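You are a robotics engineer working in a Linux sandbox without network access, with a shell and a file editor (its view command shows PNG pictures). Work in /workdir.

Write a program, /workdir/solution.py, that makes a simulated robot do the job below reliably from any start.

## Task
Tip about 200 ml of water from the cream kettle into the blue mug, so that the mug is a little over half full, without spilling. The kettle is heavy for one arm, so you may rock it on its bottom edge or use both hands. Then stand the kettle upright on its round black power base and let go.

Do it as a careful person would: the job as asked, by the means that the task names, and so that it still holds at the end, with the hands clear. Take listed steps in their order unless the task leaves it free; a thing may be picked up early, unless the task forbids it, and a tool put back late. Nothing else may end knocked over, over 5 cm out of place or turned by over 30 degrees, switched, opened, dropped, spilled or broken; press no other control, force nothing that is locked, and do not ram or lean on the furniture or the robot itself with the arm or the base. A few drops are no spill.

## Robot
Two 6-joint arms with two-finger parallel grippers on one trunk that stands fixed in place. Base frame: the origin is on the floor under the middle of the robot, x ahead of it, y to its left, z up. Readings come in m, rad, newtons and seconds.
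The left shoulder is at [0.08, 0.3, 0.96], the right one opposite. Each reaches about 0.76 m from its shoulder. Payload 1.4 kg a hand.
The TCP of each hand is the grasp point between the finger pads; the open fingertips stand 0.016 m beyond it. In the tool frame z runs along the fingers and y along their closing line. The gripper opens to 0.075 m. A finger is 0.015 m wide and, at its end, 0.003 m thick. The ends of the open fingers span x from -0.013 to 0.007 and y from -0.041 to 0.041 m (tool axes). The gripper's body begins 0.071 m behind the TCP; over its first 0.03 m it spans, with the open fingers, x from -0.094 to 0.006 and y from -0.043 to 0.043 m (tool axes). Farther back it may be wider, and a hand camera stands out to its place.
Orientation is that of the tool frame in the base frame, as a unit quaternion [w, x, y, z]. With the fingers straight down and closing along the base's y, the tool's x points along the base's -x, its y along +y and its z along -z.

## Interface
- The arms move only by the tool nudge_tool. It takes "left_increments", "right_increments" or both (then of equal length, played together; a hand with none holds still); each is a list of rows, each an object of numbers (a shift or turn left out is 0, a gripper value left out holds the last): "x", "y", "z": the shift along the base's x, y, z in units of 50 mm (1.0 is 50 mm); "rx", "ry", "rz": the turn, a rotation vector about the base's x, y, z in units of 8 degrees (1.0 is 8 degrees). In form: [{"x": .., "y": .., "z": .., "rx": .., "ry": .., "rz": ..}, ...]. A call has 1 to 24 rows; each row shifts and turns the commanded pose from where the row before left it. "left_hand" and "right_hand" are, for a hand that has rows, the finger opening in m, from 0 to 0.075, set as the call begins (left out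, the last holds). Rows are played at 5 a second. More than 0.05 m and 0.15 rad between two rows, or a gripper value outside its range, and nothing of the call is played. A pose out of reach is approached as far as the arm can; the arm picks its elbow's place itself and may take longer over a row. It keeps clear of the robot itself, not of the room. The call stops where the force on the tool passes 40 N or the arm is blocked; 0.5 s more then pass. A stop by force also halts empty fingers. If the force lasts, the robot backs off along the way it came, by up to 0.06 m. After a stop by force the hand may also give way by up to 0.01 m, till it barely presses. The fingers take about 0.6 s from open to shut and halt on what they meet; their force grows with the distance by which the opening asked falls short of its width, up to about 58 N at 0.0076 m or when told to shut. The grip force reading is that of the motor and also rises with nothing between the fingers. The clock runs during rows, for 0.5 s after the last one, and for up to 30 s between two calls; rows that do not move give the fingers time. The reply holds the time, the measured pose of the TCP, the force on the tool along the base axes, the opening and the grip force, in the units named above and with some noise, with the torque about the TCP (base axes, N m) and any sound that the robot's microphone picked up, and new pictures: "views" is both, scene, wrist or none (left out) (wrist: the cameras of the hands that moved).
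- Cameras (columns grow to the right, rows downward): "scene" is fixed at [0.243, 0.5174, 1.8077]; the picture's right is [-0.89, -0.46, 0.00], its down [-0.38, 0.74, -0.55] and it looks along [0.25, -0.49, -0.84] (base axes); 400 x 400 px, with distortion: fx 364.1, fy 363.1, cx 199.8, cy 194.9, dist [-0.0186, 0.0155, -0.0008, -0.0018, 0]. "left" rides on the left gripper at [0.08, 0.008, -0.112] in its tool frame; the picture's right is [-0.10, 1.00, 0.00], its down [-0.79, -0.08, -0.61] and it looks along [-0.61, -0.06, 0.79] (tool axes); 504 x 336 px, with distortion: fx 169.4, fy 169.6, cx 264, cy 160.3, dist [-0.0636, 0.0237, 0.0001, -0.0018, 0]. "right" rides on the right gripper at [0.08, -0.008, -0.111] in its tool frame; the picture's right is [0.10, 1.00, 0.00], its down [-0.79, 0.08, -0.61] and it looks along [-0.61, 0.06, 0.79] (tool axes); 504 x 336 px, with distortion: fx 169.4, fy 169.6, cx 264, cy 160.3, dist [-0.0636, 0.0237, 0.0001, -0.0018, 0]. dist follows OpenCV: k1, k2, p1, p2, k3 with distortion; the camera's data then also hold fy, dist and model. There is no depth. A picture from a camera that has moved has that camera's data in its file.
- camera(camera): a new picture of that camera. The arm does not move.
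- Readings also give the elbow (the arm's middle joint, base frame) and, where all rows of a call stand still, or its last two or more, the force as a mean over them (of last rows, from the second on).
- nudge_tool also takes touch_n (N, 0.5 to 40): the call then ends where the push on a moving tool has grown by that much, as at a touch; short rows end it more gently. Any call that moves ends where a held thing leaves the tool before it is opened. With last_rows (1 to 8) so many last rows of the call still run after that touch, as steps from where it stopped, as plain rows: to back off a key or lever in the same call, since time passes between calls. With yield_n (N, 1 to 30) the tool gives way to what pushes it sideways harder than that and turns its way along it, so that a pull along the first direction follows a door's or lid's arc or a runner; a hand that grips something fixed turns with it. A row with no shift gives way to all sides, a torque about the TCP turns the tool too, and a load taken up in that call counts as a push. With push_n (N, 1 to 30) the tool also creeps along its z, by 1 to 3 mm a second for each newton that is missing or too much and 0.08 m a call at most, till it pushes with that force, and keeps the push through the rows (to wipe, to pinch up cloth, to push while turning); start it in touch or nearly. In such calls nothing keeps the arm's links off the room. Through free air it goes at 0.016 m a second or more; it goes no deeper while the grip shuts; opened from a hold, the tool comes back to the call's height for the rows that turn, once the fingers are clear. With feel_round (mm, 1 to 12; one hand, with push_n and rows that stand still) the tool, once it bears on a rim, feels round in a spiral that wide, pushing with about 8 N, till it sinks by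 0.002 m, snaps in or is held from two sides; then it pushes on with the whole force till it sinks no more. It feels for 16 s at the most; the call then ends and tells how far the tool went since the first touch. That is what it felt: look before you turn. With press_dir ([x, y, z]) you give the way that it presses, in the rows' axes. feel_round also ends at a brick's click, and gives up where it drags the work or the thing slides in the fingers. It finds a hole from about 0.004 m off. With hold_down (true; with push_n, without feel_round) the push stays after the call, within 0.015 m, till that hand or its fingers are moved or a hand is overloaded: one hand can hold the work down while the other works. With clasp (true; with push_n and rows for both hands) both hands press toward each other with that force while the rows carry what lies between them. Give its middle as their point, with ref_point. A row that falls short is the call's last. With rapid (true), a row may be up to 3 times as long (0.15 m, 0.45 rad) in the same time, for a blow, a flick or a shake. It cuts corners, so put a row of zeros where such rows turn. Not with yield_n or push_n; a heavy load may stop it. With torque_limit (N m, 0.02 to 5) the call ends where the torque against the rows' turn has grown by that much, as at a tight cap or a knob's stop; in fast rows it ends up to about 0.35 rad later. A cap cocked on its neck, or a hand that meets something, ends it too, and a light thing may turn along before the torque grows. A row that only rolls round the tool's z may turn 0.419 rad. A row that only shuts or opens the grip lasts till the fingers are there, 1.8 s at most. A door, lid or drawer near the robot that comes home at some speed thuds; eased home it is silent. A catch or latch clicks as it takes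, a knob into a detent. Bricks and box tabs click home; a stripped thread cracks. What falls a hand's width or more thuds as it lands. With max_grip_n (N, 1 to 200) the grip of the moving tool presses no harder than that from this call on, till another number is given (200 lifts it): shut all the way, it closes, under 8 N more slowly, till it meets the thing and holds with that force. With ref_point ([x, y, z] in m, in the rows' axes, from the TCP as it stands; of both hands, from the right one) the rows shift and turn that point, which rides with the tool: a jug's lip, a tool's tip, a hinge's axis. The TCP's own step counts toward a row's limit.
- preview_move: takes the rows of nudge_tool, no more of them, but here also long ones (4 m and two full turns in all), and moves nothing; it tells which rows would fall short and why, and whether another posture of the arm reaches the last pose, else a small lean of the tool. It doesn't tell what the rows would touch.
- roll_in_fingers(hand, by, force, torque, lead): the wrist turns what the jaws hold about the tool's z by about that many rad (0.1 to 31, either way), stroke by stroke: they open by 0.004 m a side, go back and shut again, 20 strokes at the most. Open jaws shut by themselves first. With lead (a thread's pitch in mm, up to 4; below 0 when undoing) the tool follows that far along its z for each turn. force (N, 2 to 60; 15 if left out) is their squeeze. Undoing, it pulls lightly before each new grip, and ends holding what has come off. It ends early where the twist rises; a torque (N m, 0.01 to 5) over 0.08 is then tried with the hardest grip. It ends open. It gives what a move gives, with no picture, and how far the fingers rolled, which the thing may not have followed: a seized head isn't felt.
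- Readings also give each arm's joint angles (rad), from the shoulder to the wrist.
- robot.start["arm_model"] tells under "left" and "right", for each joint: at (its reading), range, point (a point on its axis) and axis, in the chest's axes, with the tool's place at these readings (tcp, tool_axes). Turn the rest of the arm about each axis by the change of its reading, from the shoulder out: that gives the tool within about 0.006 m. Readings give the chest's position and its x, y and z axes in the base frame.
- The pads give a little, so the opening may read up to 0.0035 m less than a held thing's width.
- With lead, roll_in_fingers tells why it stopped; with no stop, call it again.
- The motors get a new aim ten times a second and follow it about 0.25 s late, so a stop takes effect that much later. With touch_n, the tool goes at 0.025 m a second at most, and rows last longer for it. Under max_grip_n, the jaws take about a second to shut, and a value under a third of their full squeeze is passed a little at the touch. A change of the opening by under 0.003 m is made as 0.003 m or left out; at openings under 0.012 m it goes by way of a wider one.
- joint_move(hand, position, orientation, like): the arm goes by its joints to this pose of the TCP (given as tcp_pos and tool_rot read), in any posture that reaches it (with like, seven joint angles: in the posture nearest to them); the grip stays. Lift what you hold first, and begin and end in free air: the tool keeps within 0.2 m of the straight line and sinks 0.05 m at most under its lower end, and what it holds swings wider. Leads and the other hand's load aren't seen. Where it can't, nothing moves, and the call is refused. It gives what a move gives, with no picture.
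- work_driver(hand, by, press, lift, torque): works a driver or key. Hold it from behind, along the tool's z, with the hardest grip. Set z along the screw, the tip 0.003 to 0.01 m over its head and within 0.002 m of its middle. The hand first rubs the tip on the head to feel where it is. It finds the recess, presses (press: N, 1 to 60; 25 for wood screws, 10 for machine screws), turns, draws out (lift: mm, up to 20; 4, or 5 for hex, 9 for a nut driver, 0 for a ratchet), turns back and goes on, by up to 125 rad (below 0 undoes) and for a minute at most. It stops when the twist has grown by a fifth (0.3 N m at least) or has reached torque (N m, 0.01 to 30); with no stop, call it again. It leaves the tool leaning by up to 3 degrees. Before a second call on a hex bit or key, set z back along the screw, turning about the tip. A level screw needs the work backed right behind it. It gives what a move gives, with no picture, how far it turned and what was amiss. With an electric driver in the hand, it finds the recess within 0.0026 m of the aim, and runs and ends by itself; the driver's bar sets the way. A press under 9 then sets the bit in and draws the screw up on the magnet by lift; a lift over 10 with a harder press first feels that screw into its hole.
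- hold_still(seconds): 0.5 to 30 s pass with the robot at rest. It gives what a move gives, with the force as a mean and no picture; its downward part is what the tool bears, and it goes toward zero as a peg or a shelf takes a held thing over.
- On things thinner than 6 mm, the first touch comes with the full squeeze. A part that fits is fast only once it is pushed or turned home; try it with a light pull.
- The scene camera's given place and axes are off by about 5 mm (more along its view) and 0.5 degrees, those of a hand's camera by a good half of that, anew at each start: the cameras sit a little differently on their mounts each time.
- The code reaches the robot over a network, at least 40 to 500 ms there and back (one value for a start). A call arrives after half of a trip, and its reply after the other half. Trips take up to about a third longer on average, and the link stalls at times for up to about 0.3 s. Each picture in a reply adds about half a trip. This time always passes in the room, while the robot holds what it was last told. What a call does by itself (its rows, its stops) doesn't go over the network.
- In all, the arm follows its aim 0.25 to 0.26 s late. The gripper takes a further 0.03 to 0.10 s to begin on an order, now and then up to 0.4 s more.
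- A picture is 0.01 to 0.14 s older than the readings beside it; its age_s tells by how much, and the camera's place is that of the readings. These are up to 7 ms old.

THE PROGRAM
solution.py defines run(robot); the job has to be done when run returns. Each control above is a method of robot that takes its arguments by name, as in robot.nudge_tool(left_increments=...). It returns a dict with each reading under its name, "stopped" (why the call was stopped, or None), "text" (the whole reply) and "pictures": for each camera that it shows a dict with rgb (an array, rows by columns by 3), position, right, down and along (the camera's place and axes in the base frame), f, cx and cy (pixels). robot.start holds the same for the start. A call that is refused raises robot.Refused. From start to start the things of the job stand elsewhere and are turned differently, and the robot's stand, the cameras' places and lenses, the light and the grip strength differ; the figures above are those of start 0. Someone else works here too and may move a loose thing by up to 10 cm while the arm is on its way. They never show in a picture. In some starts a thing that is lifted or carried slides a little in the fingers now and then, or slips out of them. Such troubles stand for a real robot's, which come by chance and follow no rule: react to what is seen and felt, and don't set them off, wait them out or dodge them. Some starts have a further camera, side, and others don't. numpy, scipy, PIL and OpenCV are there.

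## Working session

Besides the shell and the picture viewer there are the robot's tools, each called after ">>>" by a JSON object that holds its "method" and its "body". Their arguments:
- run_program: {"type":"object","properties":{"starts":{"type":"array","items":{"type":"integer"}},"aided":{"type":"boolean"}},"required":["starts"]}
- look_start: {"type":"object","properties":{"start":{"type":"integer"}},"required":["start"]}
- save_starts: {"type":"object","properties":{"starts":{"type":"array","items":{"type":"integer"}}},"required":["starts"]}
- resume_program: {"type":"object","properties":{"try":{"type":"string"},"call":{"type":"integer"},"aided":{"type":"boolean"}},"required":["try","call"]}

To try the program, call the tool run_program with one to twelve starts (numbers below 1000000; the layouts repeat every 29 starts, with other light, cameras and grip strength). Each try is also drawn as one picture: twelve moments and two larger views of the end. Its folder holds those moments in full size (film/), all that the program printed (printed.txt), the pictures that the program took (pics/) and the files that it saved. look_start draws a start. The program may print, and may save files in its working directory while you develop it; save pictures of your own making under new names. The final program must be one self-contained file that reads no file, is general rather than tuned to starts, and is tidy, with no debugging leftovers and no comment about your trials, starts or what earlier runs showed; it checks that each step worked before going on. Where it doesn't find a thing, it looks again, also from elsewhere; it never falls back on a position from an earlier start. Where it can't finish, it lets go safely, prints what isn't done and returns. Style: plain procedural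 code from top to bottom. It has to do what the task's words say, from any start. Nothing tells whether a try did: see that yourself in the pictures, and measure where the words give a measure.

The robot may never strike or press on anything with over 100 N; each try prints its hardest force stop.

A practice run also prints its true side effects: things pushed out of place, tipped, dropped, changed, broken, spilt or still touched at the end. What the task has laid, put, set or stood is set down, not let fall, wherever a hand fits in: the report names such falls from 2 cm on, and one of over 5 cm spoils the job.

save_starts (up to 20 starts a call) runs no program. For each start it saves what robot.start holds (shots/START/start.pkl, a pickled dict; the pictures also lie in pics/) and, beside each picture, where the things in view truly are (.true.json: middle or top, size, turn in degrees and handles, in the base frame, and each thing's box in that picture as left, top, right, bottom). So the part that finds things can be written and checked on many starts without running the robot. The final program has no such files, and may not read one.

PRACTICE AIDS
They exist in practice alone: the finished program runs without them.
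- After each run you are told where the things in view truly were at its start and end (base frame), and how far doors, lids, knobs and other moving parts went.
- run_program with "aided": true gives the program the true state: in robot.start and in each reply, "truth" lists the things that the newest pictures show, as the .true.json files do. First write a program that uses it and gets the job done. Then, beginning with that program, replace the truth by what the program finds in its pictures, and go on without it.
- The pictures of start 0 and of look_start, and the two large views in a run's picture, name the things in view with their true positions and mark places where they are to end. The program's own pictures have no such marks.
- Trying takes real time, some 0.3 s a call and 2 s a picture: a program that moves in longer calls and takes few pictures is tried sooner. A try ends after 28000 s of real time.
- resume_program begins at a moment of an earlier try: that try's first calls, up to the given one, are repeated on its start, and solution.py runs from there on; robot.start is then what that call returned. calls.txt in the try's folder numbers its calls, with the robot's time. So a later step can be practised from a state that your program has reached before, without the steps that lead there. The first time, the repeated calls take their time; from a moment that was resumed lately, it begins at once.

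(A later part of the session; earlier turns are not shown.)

```bash
cd /workdir && ls && ls src dev runs | head -150 && wc -l src/*.py dev/*.py
```

```text
dev
pics
runs
shots
solution.py
src
start0
view
dev:
cal.py
common.py
crop.py
e1.py
e10.py
e11.py
e12.py
e13.py
e14.py
e15.py
e16.py
e17.py
e18.py
e19.py
e2.py
e20.py
e21.py
e22.py
e23.py
e3.py
e4.py
e5.py
e6.py
e7.py
e8.py
e9.py
feas.py
fits.py
kin.py
lag.py
lag2.py
lag3.py
last.sh
level.py
lib.py
m.py
map.py
mk.sh
mont.py
ov.py
plan.py
plan2.py
rect.py
rect2.py
shots.py
srch.py
srch2.py
stiff.py
stiff2.py
stiff3.py
stiff4.py
tab.py
vis.py
watch.py

runs:
003_start23
004_start23
005_start23
006_start23
007_start23
008_start23
009_start23
010_start23
011_start23
012_start4
013_start23
014_start4
015_start23
016_start23
017_start4
018_start4
018_start6
019_start6
020_start6
021_start6
022_start6
023_start6
024_start6
025_start6
026_start6
027_start6
028_start6
029_start1
030_start1
030_start12
030_start2
030_start3
030_start7
030_start9
031_start6
032_start6
033_start6
034_start6
035_start6
036_start6
037_start6
038_start1
038_start12
038_start2
038_start6

src:
10_arm.py
20_see.py
30_plan.py
dbg.py
   199 src/10_arm.py
   336 src/20_see.py
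   114 src/30_plan.py
    69 src/dbg.py
    37 dev/cal.py
    61 dev/common.py
     6 dev/crop.py
    23 dev/e1.py
    59 dev/e10.py
    29 dev/e11.py
    28 dev/e12.py
    11 dev/e13.py
    32 dev/e14.py
    18 dev/e15.py
    19 dev/e16.py
    22 dev/e17.py
    37 dev/e18.py
    24 dev/e19.py
    12 dev/e2.py
    13 dev/e20.py
    22 dev/e21.py
    20 dev/e22.py
    11 dev/e23.py
    12 dev/e3.py
    16 dev/e4.py
    15 dev/e5.py
    17 dev/e6.py
    24 dev/e7.py
    49 dev/e8.py
    23 dev/e9.py
    36 dev/feas.py
    12 dev/fits.py
    18 dev/kin.py
    27 dev/lag.py
     7 dev/lag2.py
    21 dev/lag3.py
    26 dev/level.py
   138 dev/lib.py
     6 dev/m.py
    19 dev/map.py
    11 dev/mont.py
    27 dev/ov.py
    13 dev/plan.py
    10 dev/plan2.py
    13 dev/rect.py
    24 dev/rect2.py
    15 dev/shots.py
    11 dev/srch.py
    11 dev/srch2.py
    14 dev/stiff.py
    18 dev/stiff2.py
    12 dev/stiff3.py
    34 dev/stiff4.py
     9 dev/tab.py
    27 dev/vis.py
    26 dev/watch.py
  1943 total
```

```bash
cd /workdir && cat src/10_arm.py
```

```text
import cv2
import numpy as np
from scipy.spatial.transform import Rotation

DEG = np.pi / 180
UP = np.array([0.0, 0.0, 1.0])

# The arms: joints are base turn, shoulder, elbow, wrist pitch, wrist yaw and roll.
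SHOULDER = {"left": np.array([0.06, 0.3, 0.96]), "right": np.array([0.06, -0.3, 0.96])}
UPPER_ARM, FOREARM, WRIST_LINK, ELBOW_BEND = 0.264, 0.25234, 0.074, 0.24008
WRIST_TO_TCP = np.array([0.044, 0.0, 0.1663])
LEVEL_HAND = np.array([[0, 0, 1.0], [0, 1, 0], [-1, 0, 0]])
JOINT_LOW = np.array([-140, -85, 19, -86, -86, -116]) * DEG
JOINT_HIGH = np.array([140, 116, 170, 86, 86, 116]) * DEG
STIFFNESS = np.array([80, 80, 80, 10.5, 10.5, 10.5])
FRICTION = np.array([0.2, 0.7, 0.6, 0.45, 0.35, 0.35]) * DEG
DROOP = np.array([0.0, 0.3, -0.2, -0.5, 0.0, 0.0]) * DEG

# The newest reply, and for each arm what it was asked for and what it was told.
state = {}


def unit(angle):
    return np.array([np.cos(angle), np.sin(angle), 0.0])


def bearing(vector):
    return np.arctan2(vector[1], vector[0])


def wrap(angle):
    return (angle + np.pi) % (2 * np.pi) - np.pi


def flat(vector):
    return np.hypot(vector[0], vector[1])


def turn(vector):
    return Rotation.from_rotvec(vector).as_matrix()


def turn_of(matrix):
    return Rotation.from_matrix(matrix).as_rotvec()


def about(axis, angle):
    c, s = np.cos(angle), np.sin(angle)
    if axis == "x":
        return np.array([[1, 0, 0], [0, c, -s], [0, s, c]])
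    if axis == "y":
        return np.array([[c, 0, s], [0, 1, 0], [-s, 0, c]])
    return np.array([[c, -s, 0], [s, c, 0], [0, 0, 1]])


def hand(heading, pitch, roll=0.0):
    """Tool axes for fingers that point along heading and down by pitch; unrolled, the camera is underneath."""
    return about("z", heading) @ about("y", pitch) @ about("x", roll) @ LEVEL_HAND


def joints_for(side, place, axes):
    """Joint angles for a tool pose, and the reach in m that is to spare there."""
    wrist = place - axes @ WRIST_TO_TCP - SHOULDER[side]
    swing = bearing(wrist)
    local = about("z", -swing) @ axes @ LEVEL_HAND.T
    yaw = np.arcsin(np.clip(local[1, 0], -1, 1))
    pitch = np.arctan2(-local[2, 0], local[0, 0])
    rest = (about("y", pitch) @ about("z", yaw)).T @ local
    out = flat(wrist) - 0.02 - WRIST_LINK * np.cos(pitch)
    up = wrist[2] + WRIST_LINK * np.sin(pitch)
    span = np.hypot(out, up)
    reached = min(span, UPPER_ARM + FOREARM - 0.0012)
    bend = np.arccos(max((reached**2 - UPPER_ARM**2 - FOREARM**2) / (2 * UPPER_ARM * FOREARM), -1))
    shoulder = np.arctan2(out, up) - np.arctan2(FOREARM * np.sin(bend), UPPER_ARM + FOREARM * np.cos(bend))
    elbow = bend + ELBOW_BEND
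    angles = [swing, shoulder, elbow, pitch + np.pi / 2 - shoulder - elbow, yaw, np.arctan2(rest[2, 1], rest[1, 1])]
    return np.array(angles), UPPER_ARM + FOREARM - span


def arm_points(side, joints):
    """Shoulder, elbow, forearm's end, wrist and TCP for these joint angles, and the tool axes."""
    swing, shoulder, elbow, wrist_pitch, yaw, roll = joints
    fore, pitch = shoulder + elbow - ELBOW_BEND, shoulder + elbow + wrist_pitch - np.pi / 2
    links = [[0.02, 0, 0], [UPPER_ARM * np.sin(shoulder), 0, UPPER_ARM * np.cos(shoulder)],
             [FOREARM * np.sin(fore), 0, FOREARM * np.cos(fore)],
             [WRIST_LINK * np.cos(pitch), 0, -WRIST_LINK * np.sin(pitch)]]
    points = np.cumsum(links, axis=0) @ about("z", swing).T + SHOULDER[side]
    axes = about("z", swing) @ about("y", pitch) @ about("z", yaw) @ about("x", roll) @ LEVEL_HAND
    return np.vstack([points, points[-1] + axes @ WRIST_TO_TCP]), axes


def pose_for(side, joints):
    points, axes = arm_points(side, joints)
    return points[-1], axes


def joints_to(side, place, axes):
    """As joints_for, but for a true pose: allows for the error last seen in the hand's reading."""
    error = state[side]["error"]
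    return joints_for(side, place - error[3:], turn(-error[:3]) @ axes)


def spare_reach(side, place, axes):
    """Reach to spare at a pose; below zero it is too far, or beyond a joint's range."""
    joints, spare = joints_to(side, place, axes)
    beyond = np.delete(np.maximum(JOINT_LOW - joints, joints - JOINT_HIGH), 2).max()
    return min(spare, -0.3 * beyond)


def give(side, joints, load):
    """How far each joint has to be told beyond its angle for the TCP to exert a load (force, then torque)."""
    place, axes = pose_for(side, joints)
    nearby = [pose_for(side, joints + 1e-5 * step) for step in np.eye(6)]
    levers = np.array([np.r_[p - place, turn_of(a @ axes.T)] for p, a in nearby]) / 1e-5
    return levers @ load / STIFFNESS


def measured(side):
    w, x, y, z = state["reply"][side + "_tool_rot"]
    return np.array(state["reply"][side + "_tcp_pos"]), Rotation.from_quat([x, y, z, w]).as_matrix()


def grip_width(side):
    return state["reply"][side + "_grip_width"]


def corrected(side, place, axes):
    error = state[side]["error"]
    return place + error[3:], turn(error[:3]) @ axes


def actual(side):
    return corrected(side, *measured(side))


def sent(side):
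    return corrected(side, *pose_for(side, state[side]["joints"]))


def restart_from_here(side):
    state.setdefault(side, {"error": np.zeros(6)}).update(
        told=measured(side), joints=joints_for(side, *measured(side))[0], way=np.zeros(6), trim=np.zeros(6))


def line(side, place, axes=None, step=0.03, swing=0.11):
    """Poses on a straight line from where the hand was last sent."""
    start, start_axes = sent(side)
    whole = np.zeros(3) if axes is None else turn_of(axes @ start_axes.T)
    count = max(1, int(np.ceil(max(np.linalg.norm(place - start) / step, np.linalg.norm(whole) / swing))))
    return [(start + (place - start) * k / count, turn(whole * k / count) @ start_axes) for k in range(1, count + 1)]


def follow(robot, side, poses, opening=None, loads=None, **options):
    """Takes a hand through poses, allowing for the joints' droop and friction. False if it was stopped."""
    arm, rows, told = state[side], [], [state[side]["told"]]
    for index, (place, axes) in enumerate(poses):
        joints = joints_to(side, place, axes)[0]
        arm["way"] = np.clip(arm["way"] + (joints - arm["joints"]) / (0.4 * DEG), -1, 1)
        arm["joints"] = joints
        aim = joints + DROOP + FRICTION * arm["way"] + arm["trim"]
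        if loads is not None:
            aim = aim + give(side, joints, loads[index])
        goal, goal_axes = pose_for(side, np.clip(aim, JOINT_LOW, JOINT_HIGH))
        start, start_axes = told[-1]
        shift, spin = goal - start, turn_of(goal_axes @ start_axes.T)
        count = int(max(np.linalg.norm(shift) / 0.048, np.linalg.norm(spin) / 0.145)) + 1
        row = dict(zip(("x", "y", "z", "rx", "ry", "rz"), (np.r_[shift / 0.05, spin / (8 * DEG)] / count).tolist()))
        rows += [row] * count
        told.append((goal, goal_axes))
    arm["told"] = told[-1]
    if opening is not None:
        options[side + "_hand"] = opening
    for first in range(0, len(rows), 24):
        state["reply"] = robot.nudge_tool(**{side + "_increments": rows[first:first + 24]}, **options)
        if state["reply"]["stopped"]:
            print(f"The {side} arm was stopped: {state['reply']['stopped']}")
            restart_from_here(side)
            return False
    return True


def move(robot, side, place, axes=None, step=0.03, **options):
    return follow(robot, side, line(side, place, axes, step), **options)


def set_fingers(robot, side, opening, force=200, rows=5):
    return follow(robot, side, [sent(side)] * rows, opening, max_grip_n=force)


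def settle(robot, side, within=0.0025, tries=4):
    """In free air, trims the command till the hand reads where it was sent."""
    arm = state[side]
    for _ in range(tries):
        if np.linalg.norm(actual(side)[0] - sent(side)[0]) < within:
            break
        miss = arm["joints"] - joints_for(side, *measured(side))[0]
        arm["way"] = np.clip(arm["way"] + miss / (0.4 * DEG), -1, 1)
        arm["trim"] = np.clip(arm["trim"] + 0.5 * miss, -1.5 * DEG, 1.5 * DEG)
        follow(robot, side, [sent(side)] * 2)
```

```bash
cd /workdir && cat src/20_see.py
```

```text
# The things. A kettle's axes stand on the middle of its foot, x toward the spout; a mug's x is its handle.
BENCH, FOOT = 0.86, 0.876
S = dict(r0=0.0815, r1=0.0594, band=0.016, top=0.196, beak=0.0767, beakw=0.25, base=0.0896, basez=0.003,
         h0=0.1778, h1=0.1052, h2=0.1217, h2z=0.159, h3=0.1268, h3z=0.069, h4=0.1163, h4z=0.0465, h5=0.0358, tube=0.0109,
         ga=77.0, gw=0.0128, g0=0.034, g1=0.1404,
         mr=0.0393, mfoot=0.037, mtop=0.095, mh1=0.0708, mh1z=0.053, mh2=0.0318, mtube=0.006)
DARK, BLUE, ANY = 0, 1, 2


def kettle_radius(z):
    return S['r0'] + (S['r1'] - S['r0']) * z / 0.196


def ring(radius, z, count):
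    angles = np.linspace(-np.pi, np.pi, count, endpoint=False)
    return np.c_[radius * np.cos(angles), radius * np.sin(angles), np.full(count, z)]


def edge(points, inside, kind, keep=True, closed=False):
    """Rows of an outline: a point, its tangent, the way to the thing's own side, and the kind of edge."""
    along = np.roll(points, -1, 0) - np.roll(points, 1, 0) if closed else np.gradient(points, axis=0)
    inward = inside - points
    along, inward = (v / np.linalg.norm(v, axis=1, keepdims=True) for v in (along, inward))
    return np.c_[points, along, inward, np.full(len(points), kind), np.broadcast_to(keep, len(points))]


def smooth_path(corners, count):
    """Evenly spaced points on a rounded path through (x, z) corners."""
    path = np.array([[x, 0, z] for x, z in corners])
    lengths = np.r_[0, np.cumsum(np.linalg.norm(np.diff(path, axis=0), axis=1))]
    return np.stack([np.interp(np.linspace(0, lengths[-1], count), lengths, c) for c in path.T], 1)


def tube_edges(path, radius, eye, kind):
    aside = np.cross(np.gradient(path, axis=0), eye - path)
    aside *= radius / np.linalg.norm(aside, axis=1, keepdims=True)
    return [edge(path + sign * aside, path, kind) for sign in (-1, 1)]


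def cone_edges(low, high, eye, kind, count):
    """The two sides of a cone's silhouette, between rings given as (radius, z)."""
    slope = (high[0] - low[0]) / (high[1] - low[1])
    half = np.arccos(np.clip((low[0] + slope * (eye[2] - low[1])) / flat(eye), -1, 1))
    radii, heights = np.linspace(low, high, count).T
    axis = heights[:, None] * UP
    return [edge(axis + radii[:, None] * unit(bearing(eye) + sign * half), axis, kind, 0 < half < np.pi) for sign in (-1, 1)]


def drop_hidden(rows, eye, radius_at, top):
    """Unmarks the rows that lie behind a round body."""
    sight = eye - rows[:, :3]
    sight /= np.linalg.norm(sight, axis=1, keepdims=True)
    probe = rows[:, None, :3] + sight[:, None] * np.linspace(0.004, 0.24, 40)[:, None]
    z = probe[..., 2]
    within = (z > 0) & (z < top) & (np.hypot(probe[..., 0], probe[..., 1]) < radius_at(z) - 0.0015)
    rows[within.any(1), 10] = 0
    return rows


def handle_path(count):
    return smooth_path([(-0.066, S['h0']), (-S['h1'], S['h0']), (-S['h2'], S['h2z']), (-S['h3'], S['h3z']), (-S['h4'], S['h4z']), (-0.080, S['h5'])], count)


def kettle_outline(eye):
    rim = ring(S['r1'], S['top'], 64)
    rim[:, :2] *= 1 + (S['beak'] / S['r1'] - 1) * np.exp(-(np.arctan2(rim[:, 1:2], rim[:, :1]) / S['beakw']) ** 2)
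    band = ring(kettle_radius(S['band']), S['band'], 64)
    heights = np.r_[np.linspace(S['g0'], S['g1'], 12), S['g1'], np.linspace(S['g1'], S['g0'], 12), S['g0']]
    across = np.r_[np.full(12, -S['gw']), 0, np.full(12, S['gw']), 0]
    angles = S['ga'] * DEG + across / kettle_radius(heights)
    gauge = np.c_[kettle_radius(heights) * np.cos(angles), kettle_radius(heights) * np.sin(angles), heights]
    near = lambda points: (points * (eye - points))[:, :2].sum(1) > 0.25 * np.hypot(*points[:, :2].T) * np.linalg.norm(eye - points, axis=1)
    handle = handle_path(22)
    body = np.vstack([edge(rim, (S['top'] + 0.006) * UP, DARK, closed=True),
                      edge(band, band - UP, DARK, near(band), closed=True),
                      edge(gauge, gauge.mean(0), DARK, near(gauge), closed=True),
                      *cone_edges((kettle_radius(0.03), 0.03), (kettle_radius(0.18), 0.18), eye, ANY, 14)])
    sight = (eye - body[:, :3]) / np.linalg.norm(eye - body[:, :3], axis=1, keepdims=True)
    offset = handle_path(40)[None] - body[:, None, :3]
    ahead = (offset * sight[:, None]).sum(2)
    body[((ahead > 0) & ((offset**2).sum(2) - ahead**2 < 0.015**2)).any(1), 10] = 0
    return drop_hidden(np.vstack([body, *tube_edges(handle, S['tube'], eye, DARK)]), eye, kettle_radius, 0.195)


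def base_outline(eye, kettle_on=True):
    low, high = ring(S['base'], BENCH - FOOT, 48), ring(S['base'], S['basez'], 48)
    front = (low * (eye - low))[:, :2].sum(1) > 0
    rows = np.vstack([edge(low, 0 * UP, DARK, front, closed=True), edge(high, 0 * UP, DARK, ~front, closed=True)])
    return drop_hidden(rows, eye, lambda z: kettle_radius(z) + 0.008, 0.2)


def mug_outline(eye):
    rim, foot = ring(S['mr'], S['mtop'], 36), ring(S['mfoot'], 0.002, 36)
    front = (foot * (eye - foot))[:, :2].sum(1) > 0
    t = np.linspace(-1.3, 1.3, 12)
    handle = np.c_[0.039 + (S['mh1'] - 0.039) * np.cos(t), 0 * t, S['mh1z'] + S['mh2'] * np.sin(t)]
    rows = np.vstack([edge(rim, S['mtop'] * UP, ANY, closed=True), edge(foot, 0.01 * UP, BLUE, front, closed=True),
                      *cone_edges((S['mfoot'], 0.012), (S['mr'], 0.085), eye, BLUE, 8), *tube_edges(handle, S['mtube'], eye, ANY)])
    return drop_hidden(rows, eye, lambda z: 0.038, 0.094)


def project(picture, points):
    """Pixels of points in the base frame."""
    offset = points - picture["position"]
    depth = np.maximum(offset @ picture["along"], 0.01)
    x, y = (np.clip(offset @ picture[way] / depth, -2, 2) for way in ("right", "down"))
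    k1, k2, p1, p2, k3 = picture.get("dist", np.zeros(5))
    r2 = x * x + y * y
    grow = 1 + r2 * (k1 + r2 * (k2 + r2 * k3))
    u = x * grow + 2 * p1 * x * y + p2 * (r2 + 2 * x * x)
    v = y * grow + 2 * p2 * x * y + p1 * (r2 + 2 * y * y)
    return np.stack([picture["f"] * u + picture["cx"], picture.get("fy", picture["f"]) * v + picture["cy"]], -1)


def robot_mask(picture, camera):
    """The pixels that the robot's own arms and hands may cover."""
    mask = np.zeros(picture["rgb"].shape[:2], np.uint8)
    for side in SHOULDER:
        place, axes = measured(side)
        half = grip_width(side) / 2
        parts = [[(x, sign * y, z) for z, xs, ys in ((0.018, (-0.013, 0.007), (half, half + 0.004)),
                                                     (-0.062, (-0.09, 0.007), (half, half + 0.028))) for x in xs for y in ys] for sign in (-1, 1)]
        parts.append([(x, y, z) for x in (-0.094, 0.008) for y in (-0.05, 0.05) for z in (-0.055, -0.14)])
        for part in parts:
            corners = project(picture, place + np.array(part) @ axes.T)
            cv2.fillConvexPoly(mask, cv2.convexHull(corners.astype(np.int32)), 1)
        if side != camera:
            points = arm_points(side, joints_for(side, place, axes)[0])[0]
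            for point in np.vstack([np.linspace(a, b, 8) for a, b in zip(points[:3], points[1:4])]):
                depth = (point - picture["position"]) @ picture["along"]
                if depth > 0.08:
                    cv2.circle(mask, project(picture, point).astype(int).tolist(), int(0.05 * picture["f"] / depth), 1, -1)
    return cv2.dilate(mask, np.ones((7, 7), np.uint8))


def prepare(picture, camera):
    """Adds layers to a picture: brightness and warmth of colour against the light nearby, and 1 where the robot isn't in the way."""
    picture = {key: np.array(value, float) if key in ("position", "right", "down", "along") else value
               for key, value in picture.items()}
    rgb = cv2.GaussianBlur(picture["rgb"].astype(np.float32), (0, 0), 0.7)
    light = cv2.GaussianBlur(rgb.mean(2), (0, 0), 12) + 30
    shade, warmth = rgb.mean(2) / light, (rgb[..., 0] - rgb[..., 2]) / light
    picture["layers"] = np.dstack([shade, warmth, 1 - robot_mask(picture, camera)]).astype(np.float32)
    picture["pivot"] = measured(camera)[0] if camera in SHOULDER else picture["position"]
    picture["error"] = state[camera]["error"] if camera in SHOULDER else np.zeros(6)
    return picture


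def sample(layers, pixels):
    """The layers at pixels of any shape; 0 beyond the picture."""
    grid = pixels.reshape(-1, pixels.shape[-2], 2).astype(np.float32)
    values = [cv2.remap(layers, part[..., 0], part[..., 1], cv2.INTER_LINEAR) for part in np.array_split(grid, len(grid) // 30000 + 1)]
    return np.concatenate(values).reshape(*pixels.shape[:-1], -1)


def edge_strength(layers, pixels, normals, kinds, gap=1.0):
    """How well the picture shows edges of these kinds at pixels (..., n, 2), and whether they can be seen."""
    inner, outer = sample(layers, pixels + gap * normals), sample(layers, pixels - gap * normals)
    darker, bluer = np.moveaxis(outer - inner, -1, 0)[:2]
    strength = np.where(kinds == DARK, darker, np.where(kinds == BLUE, bluer, np.hypot(darker, 1.5 * bluer)))
    seen = np.minimum(inner[..., 2], outer[..., 2]) > 0.99
    return np.maximum(strength, 0) * seen, seen


def as_read(picture, points):
    """Where points seem to be for a camera whose pose is off by its error (a turn about its pivot, then a shift)."""
    return picture["pivot"] + (points - picture["pivot"] - picture["error"][3:]) @ turn(picture["error"][:3])


def pixels_of(picture, points):
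    return project(picture, as_read(picture, points))


def eye_of(picture):
    return picture["pivot"] + picture["error"][3:] + turn(picture["error"][:3]) @ (picture["position"] - picture["pivot"])


def outline_in(picture, model, values):
    """A model's visible outline: its pixels, normals and kinds, and how the pixels move with each value.

    The values are the camera's error followed by those of the model."""
    eye = eye_of({**picture, "error": values[:6]})
    parts = [outline((eye - origin) @ axes) for outline, origin, axes in model(values[6:])]
    parts = [rows[rows[:, 10] > 0] for rows in parts]

    def pixels(values, nudge=None):
        points = [origin + (rows[:, :3] + (0 if nudge is None else 0.001 * rows[:, nudge:nudge + 3])) @ axes.T
                  for rows, (_, origin, axes) in zip(parts, model(values[6:]))]
        return pixels_of({**picture, "error": values[:6]}, np.vstack(points))

    here = pixels(values)
    along, inward = pixels(values, 3) - here, pixels(values, 6) - here
    normals = along[:, ::-1] * [1, -1] / (np.linalg.norm(along, axis=1, keepdims=True) + 1e-9)
    normals *= np.sign((normals * inward).sum(1, keepdims=True))
    return here, normals, np.vstack(parts)[:, 9], lambda step: (pixels(values + 1e-4 * step) - here) / 1e-4


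def nearest_edges(picture, model, values, reach):
    """For each point of the outline: how far off the picture's edge is, the trust in that, whether it is in sight, and its slopes."""
    here, normals, kinds, motion = outline_in(picture, model, values)
    offsets = np.arange(-reach, reach + 0.1, 0.25)
    strength, seen = edge_strength(picture["layers"], here + offsets[:, None, None] * normals, normals, kinds)
    best = np.argmax(strength * np.exp(-(offsets[:, None] / (2.4 * reach)) ** 2), 0)
    miss, height = offsets[best], strength[best, np.arange(len(best))]
    trust = np.clip((height - 0.03) / 0.12, 0, 1) * seen.all(0) * (np.abs(miss) < reach)
    return miss, trust, seen.all(0), np.stack([(motion(step) * normals).sum(1) for step in np.eye(len(values))], 1)


def refine(pictures, model, values, prior, spread, reaches=(6, 4, 3, 2, 2)):
    """Pulls a model onto the edges in pictures. The values are each camera's error, then the model's own.

    Gives the values and, for each picture, the share of the edges in sight that were found and the share in sight."""
    free, own = np.flatnonzero(spread), np.arange(6 * len(pictures), len(values))
    for reach in reaches:
        views = []
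        for index, picture in enumerate(pictures):
            columns = np.r_[6 * index + np.arange(6), own]
            *rest, slopes = nearest_edges(picture, model, values[columns], reach)
            views.append((*rest, (slopes @ np.eye(len(values))[columns])[:, free]))
        miss, trust, _, slopes = (np.concatenate(part) for part in zip(*views))
        step = np.zeros(len(free))
        for _ in range(4):
            weight = trust / (1 + ((miss - slopes @ step) / (0.3 * reach)) ** 2) / 1.5**2
            step = np.linalg.solve(slopes.T @ (weight[:, None] * slopes) + np.diag(spread[free] ** -2.0),
                                   slopes.T @ (weight * miss) + (prior - values)[free] / spread[free] ** 2)
        values = values.copy()
        values[free] += step
    found = [(trust * np.exp(-0.5 * (miss - slopes @ step) ** 2)).sum() / max(seen.sum(), 1) for miss, trust, seen, slopes in views]
    return values, np.array(found), np.array([view[2].mean() for view in views])


def best_shift(picture, model, values, span, step=2.0):
    """The shift in pixels, up to span, at which the outline fits the picture best, and how well it does there."""
    here, normals, kinds, _ = outline_in(picture, model, values)
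    steps = np.arange(-span, span + 0.1, step)
    shifts = np.stack(np.meshgrid(steps, steps), -1).reshape(-1, 1, 2)
    strength, seen = edge_strength(picture["layers"], here + shifts, normals, kinds, 0.5 + step)
    scores = (np.minimum(strength, 0.3) - 0.1 * seen).sum(1)
    return shifts[np.argmax(scores), 0], scores.max()


def shifted(picture, model, values, spread, shift):
    """The likeliest values that move the outline by shift pixels."""
    motion = outline_in(picture, model, values)[3]
    slopes = np.stack([motion(step).mean(0) for step in np.eye(len(values))], 1)
    weighted = slopes * spread**2
    return values + weighted.T @ np.linalg.solve(weighted @ slopes.T, shift)


def kettle_axes(spout, tilt=0.0, lean=0.0):
    return about("z", spout) @ about("x", lean) @ about("y", tilt)


def standing_kettle(values):
    """Values: the kettle's x, y and spout bearing, and the base's offset from it."""
    x, y, spout, base_x, base_y = values
    return [(kettle_outline, np.array([x, y, FOOT]), about("z", spout)),
            (base_outline, np.array([x + base_x, y + base_y, FOOT]), np.eye(3))]


def standing_mug(values):
    """Values: the mug's x, y and handle bearing."""
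    return [(mug_outline, np.array([values[0], values[1], BENCH]), about("z", values[2]))]


def patch(picture, places, radii, heights, angles):
    """Brightness and warmth on rings round each of many places; angles count from the camera's side. Neutral where hidden."""
    facing = np.arctan2(*(eye_of(picture)[:2] - places).T[::-1])[:, None, None] + np.array(angles)
    radii, heights = np.array(radii)[:, None], np.array(heights)[:, None]
    points = np.stack(np.broadcast_arrays(places[:, :1, None] + radii * np.cos(facing), places[:, 1:, None] + radii * np.sin(facing), heights), -1)
    values = sample(picture["layers"], pixels_of(picture, points))
    return np.where(values[..., 2] > 0.99, values[..., 0], 0.7), values[..., 1] * (values[..., 2] > 0.99)


def kettle_likeness(picture, places):
    """A light body between a dark lid and a dark foot."""
    heights, front = np.array([0.04, 0.1, 0.16]), np.linspace(-1, 1, 5)
    body = patch(picture, places, kettle_radius(heights), FOOT + heights, front)[0]
    lid = patch(picture, places, [0.02, 0.045], [FOOT + 0.2] * 2, np.arange(6) * np.pi / 3)[0]
    foot = patch(picture, places, [0.083, 0.089], [FOOT + 0.006, FOOT - 0.005], front)[0]
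    return body.mean((1, 2)) - np.maximum(lid.mean((1, 2)), foot.mean((1, 2)))


def mug_likeness(picture, places):
    """A round rim with a blue side under it or a blue handle beside it."""
    around, rim = np.arange(24) * np.pi / 12, BENCH + 0.095
    side = patch(picture, places, [0.038] * 2, [BENCH + 0.03, BENCH + 0.07], np.linspace(-1, 1, 5))[1]
    handle = patch(picture, places, [0.052, 0.066], [rim - 0.013, rim - 0.02], around)[1]
    blue = np.clip(np.maximum(-side.mean((1, 2)), -handle.mean(1).min(1)) / 0.12, 0, 1)
    shade, warmth = patch(picture, places[blue > 0.1], [0.036, 0.043], [rim] * 2, around)
    blue[blue <= 0.1] = 0
    blue[blue > 0] *= np.minimum(np.hypot(shade[:, 0] - shade[:, 1], 1.5 * (warmth[:, 0] - warmth[:, 1])) / 0.3, 1).mean(1)
    return blue


def search(picture, model, likeness, extra=(), near=None):
    """Looks for a thing all over the bench, or within 0.14 m of a place. Gives its values, or None."""
    places = np.stack(np.meshgrid(np.arange(0.2, 1.05, 0.004), np.arange(-0.7, 0.7, 0.004)), -1).reshape(-1, 2)
    if near is not None:
        places = places[np.linalg.norm(places - near[:2], axis=1) < 0.14]
    scores = likeness(picture, places)
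    spread = np.r_[np.zeros(6), 0.02, 0.02, 0.3, extra]
    best, top = (0, None), scores.max()
    for _ in range(5):
        place, like = places[np.argmax(scores)], scores.max()
        if like <= max(0.6 * top, 0.2):
            break
        scores[np.linalg.norm(places - place, axis=1) < 0.03] = 0
        trials = [np.r_[picture["error"], place, angle, np.zeros(len(extra))] for angle in np.arange(-180, 180, 6) * DEG]
        fits = [best_shift(picture, model, values, 4, 1.0) for values in trials]
        for index in np.argsort([-score for _, score in fits])[:3]:
            values = shifted(picture, model, trials[index], spread * (np.arange(len(spread)) < 8), fits[index][0])
            values, (found,), (in_sight,) = refine([picture], model, values, values, spread, (3, 2, 2, 2))
            merit = best_shift(picture, model, values, 0, 1.0)[1]
            if DBG: print('   ', values[6:9].round(3), round(like, 2), found.round(2), in_sight.round(2), round(merit, 1))
            if found > 0.55 and in_sight > 0.55 and merit > best[0]:
                best = (merit, values[6:]); state['q'] = (like, found, merit)
    return best[1]
DBG = False


def look_by_hand(robot, side, model, guess, spread, span=30, doubt=1.0):
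    """Fits a thing in a hand's picture and learns the error of that hand's reading. None if it isn't there."""
    picture = prepare(snap(robot, side), side)
    prior = np.r_[picture["error"], guess]
    spread = np.r_[doubt * np.repeat([3 * DEG, 0.01], 3), spread]
    values = shifted(picture, model, prior, spread, best_shift(picture, model, prior, span)[0])
    values, (found,), (in_sight,) = refine([picture], model, values, prior, spread)
    print(f'  fit {side} rot{fmt(values[:3] / DEG)} sh{fmt(values[3:6] * 1000)} d{fmt((values[6:] - guess) * 1000, 0)} q={found:.2f} s={in_sight:.2f}')
    FITS.append((picture, model.__name__, values, prior, spread)); pickle.dump(FITS, open('fits.pkl', 'wb'))
    if found < 0.4 or in_sight < 0.25:
        return None
    state[side]["error"] = values[:6]
    return values[6:]
```

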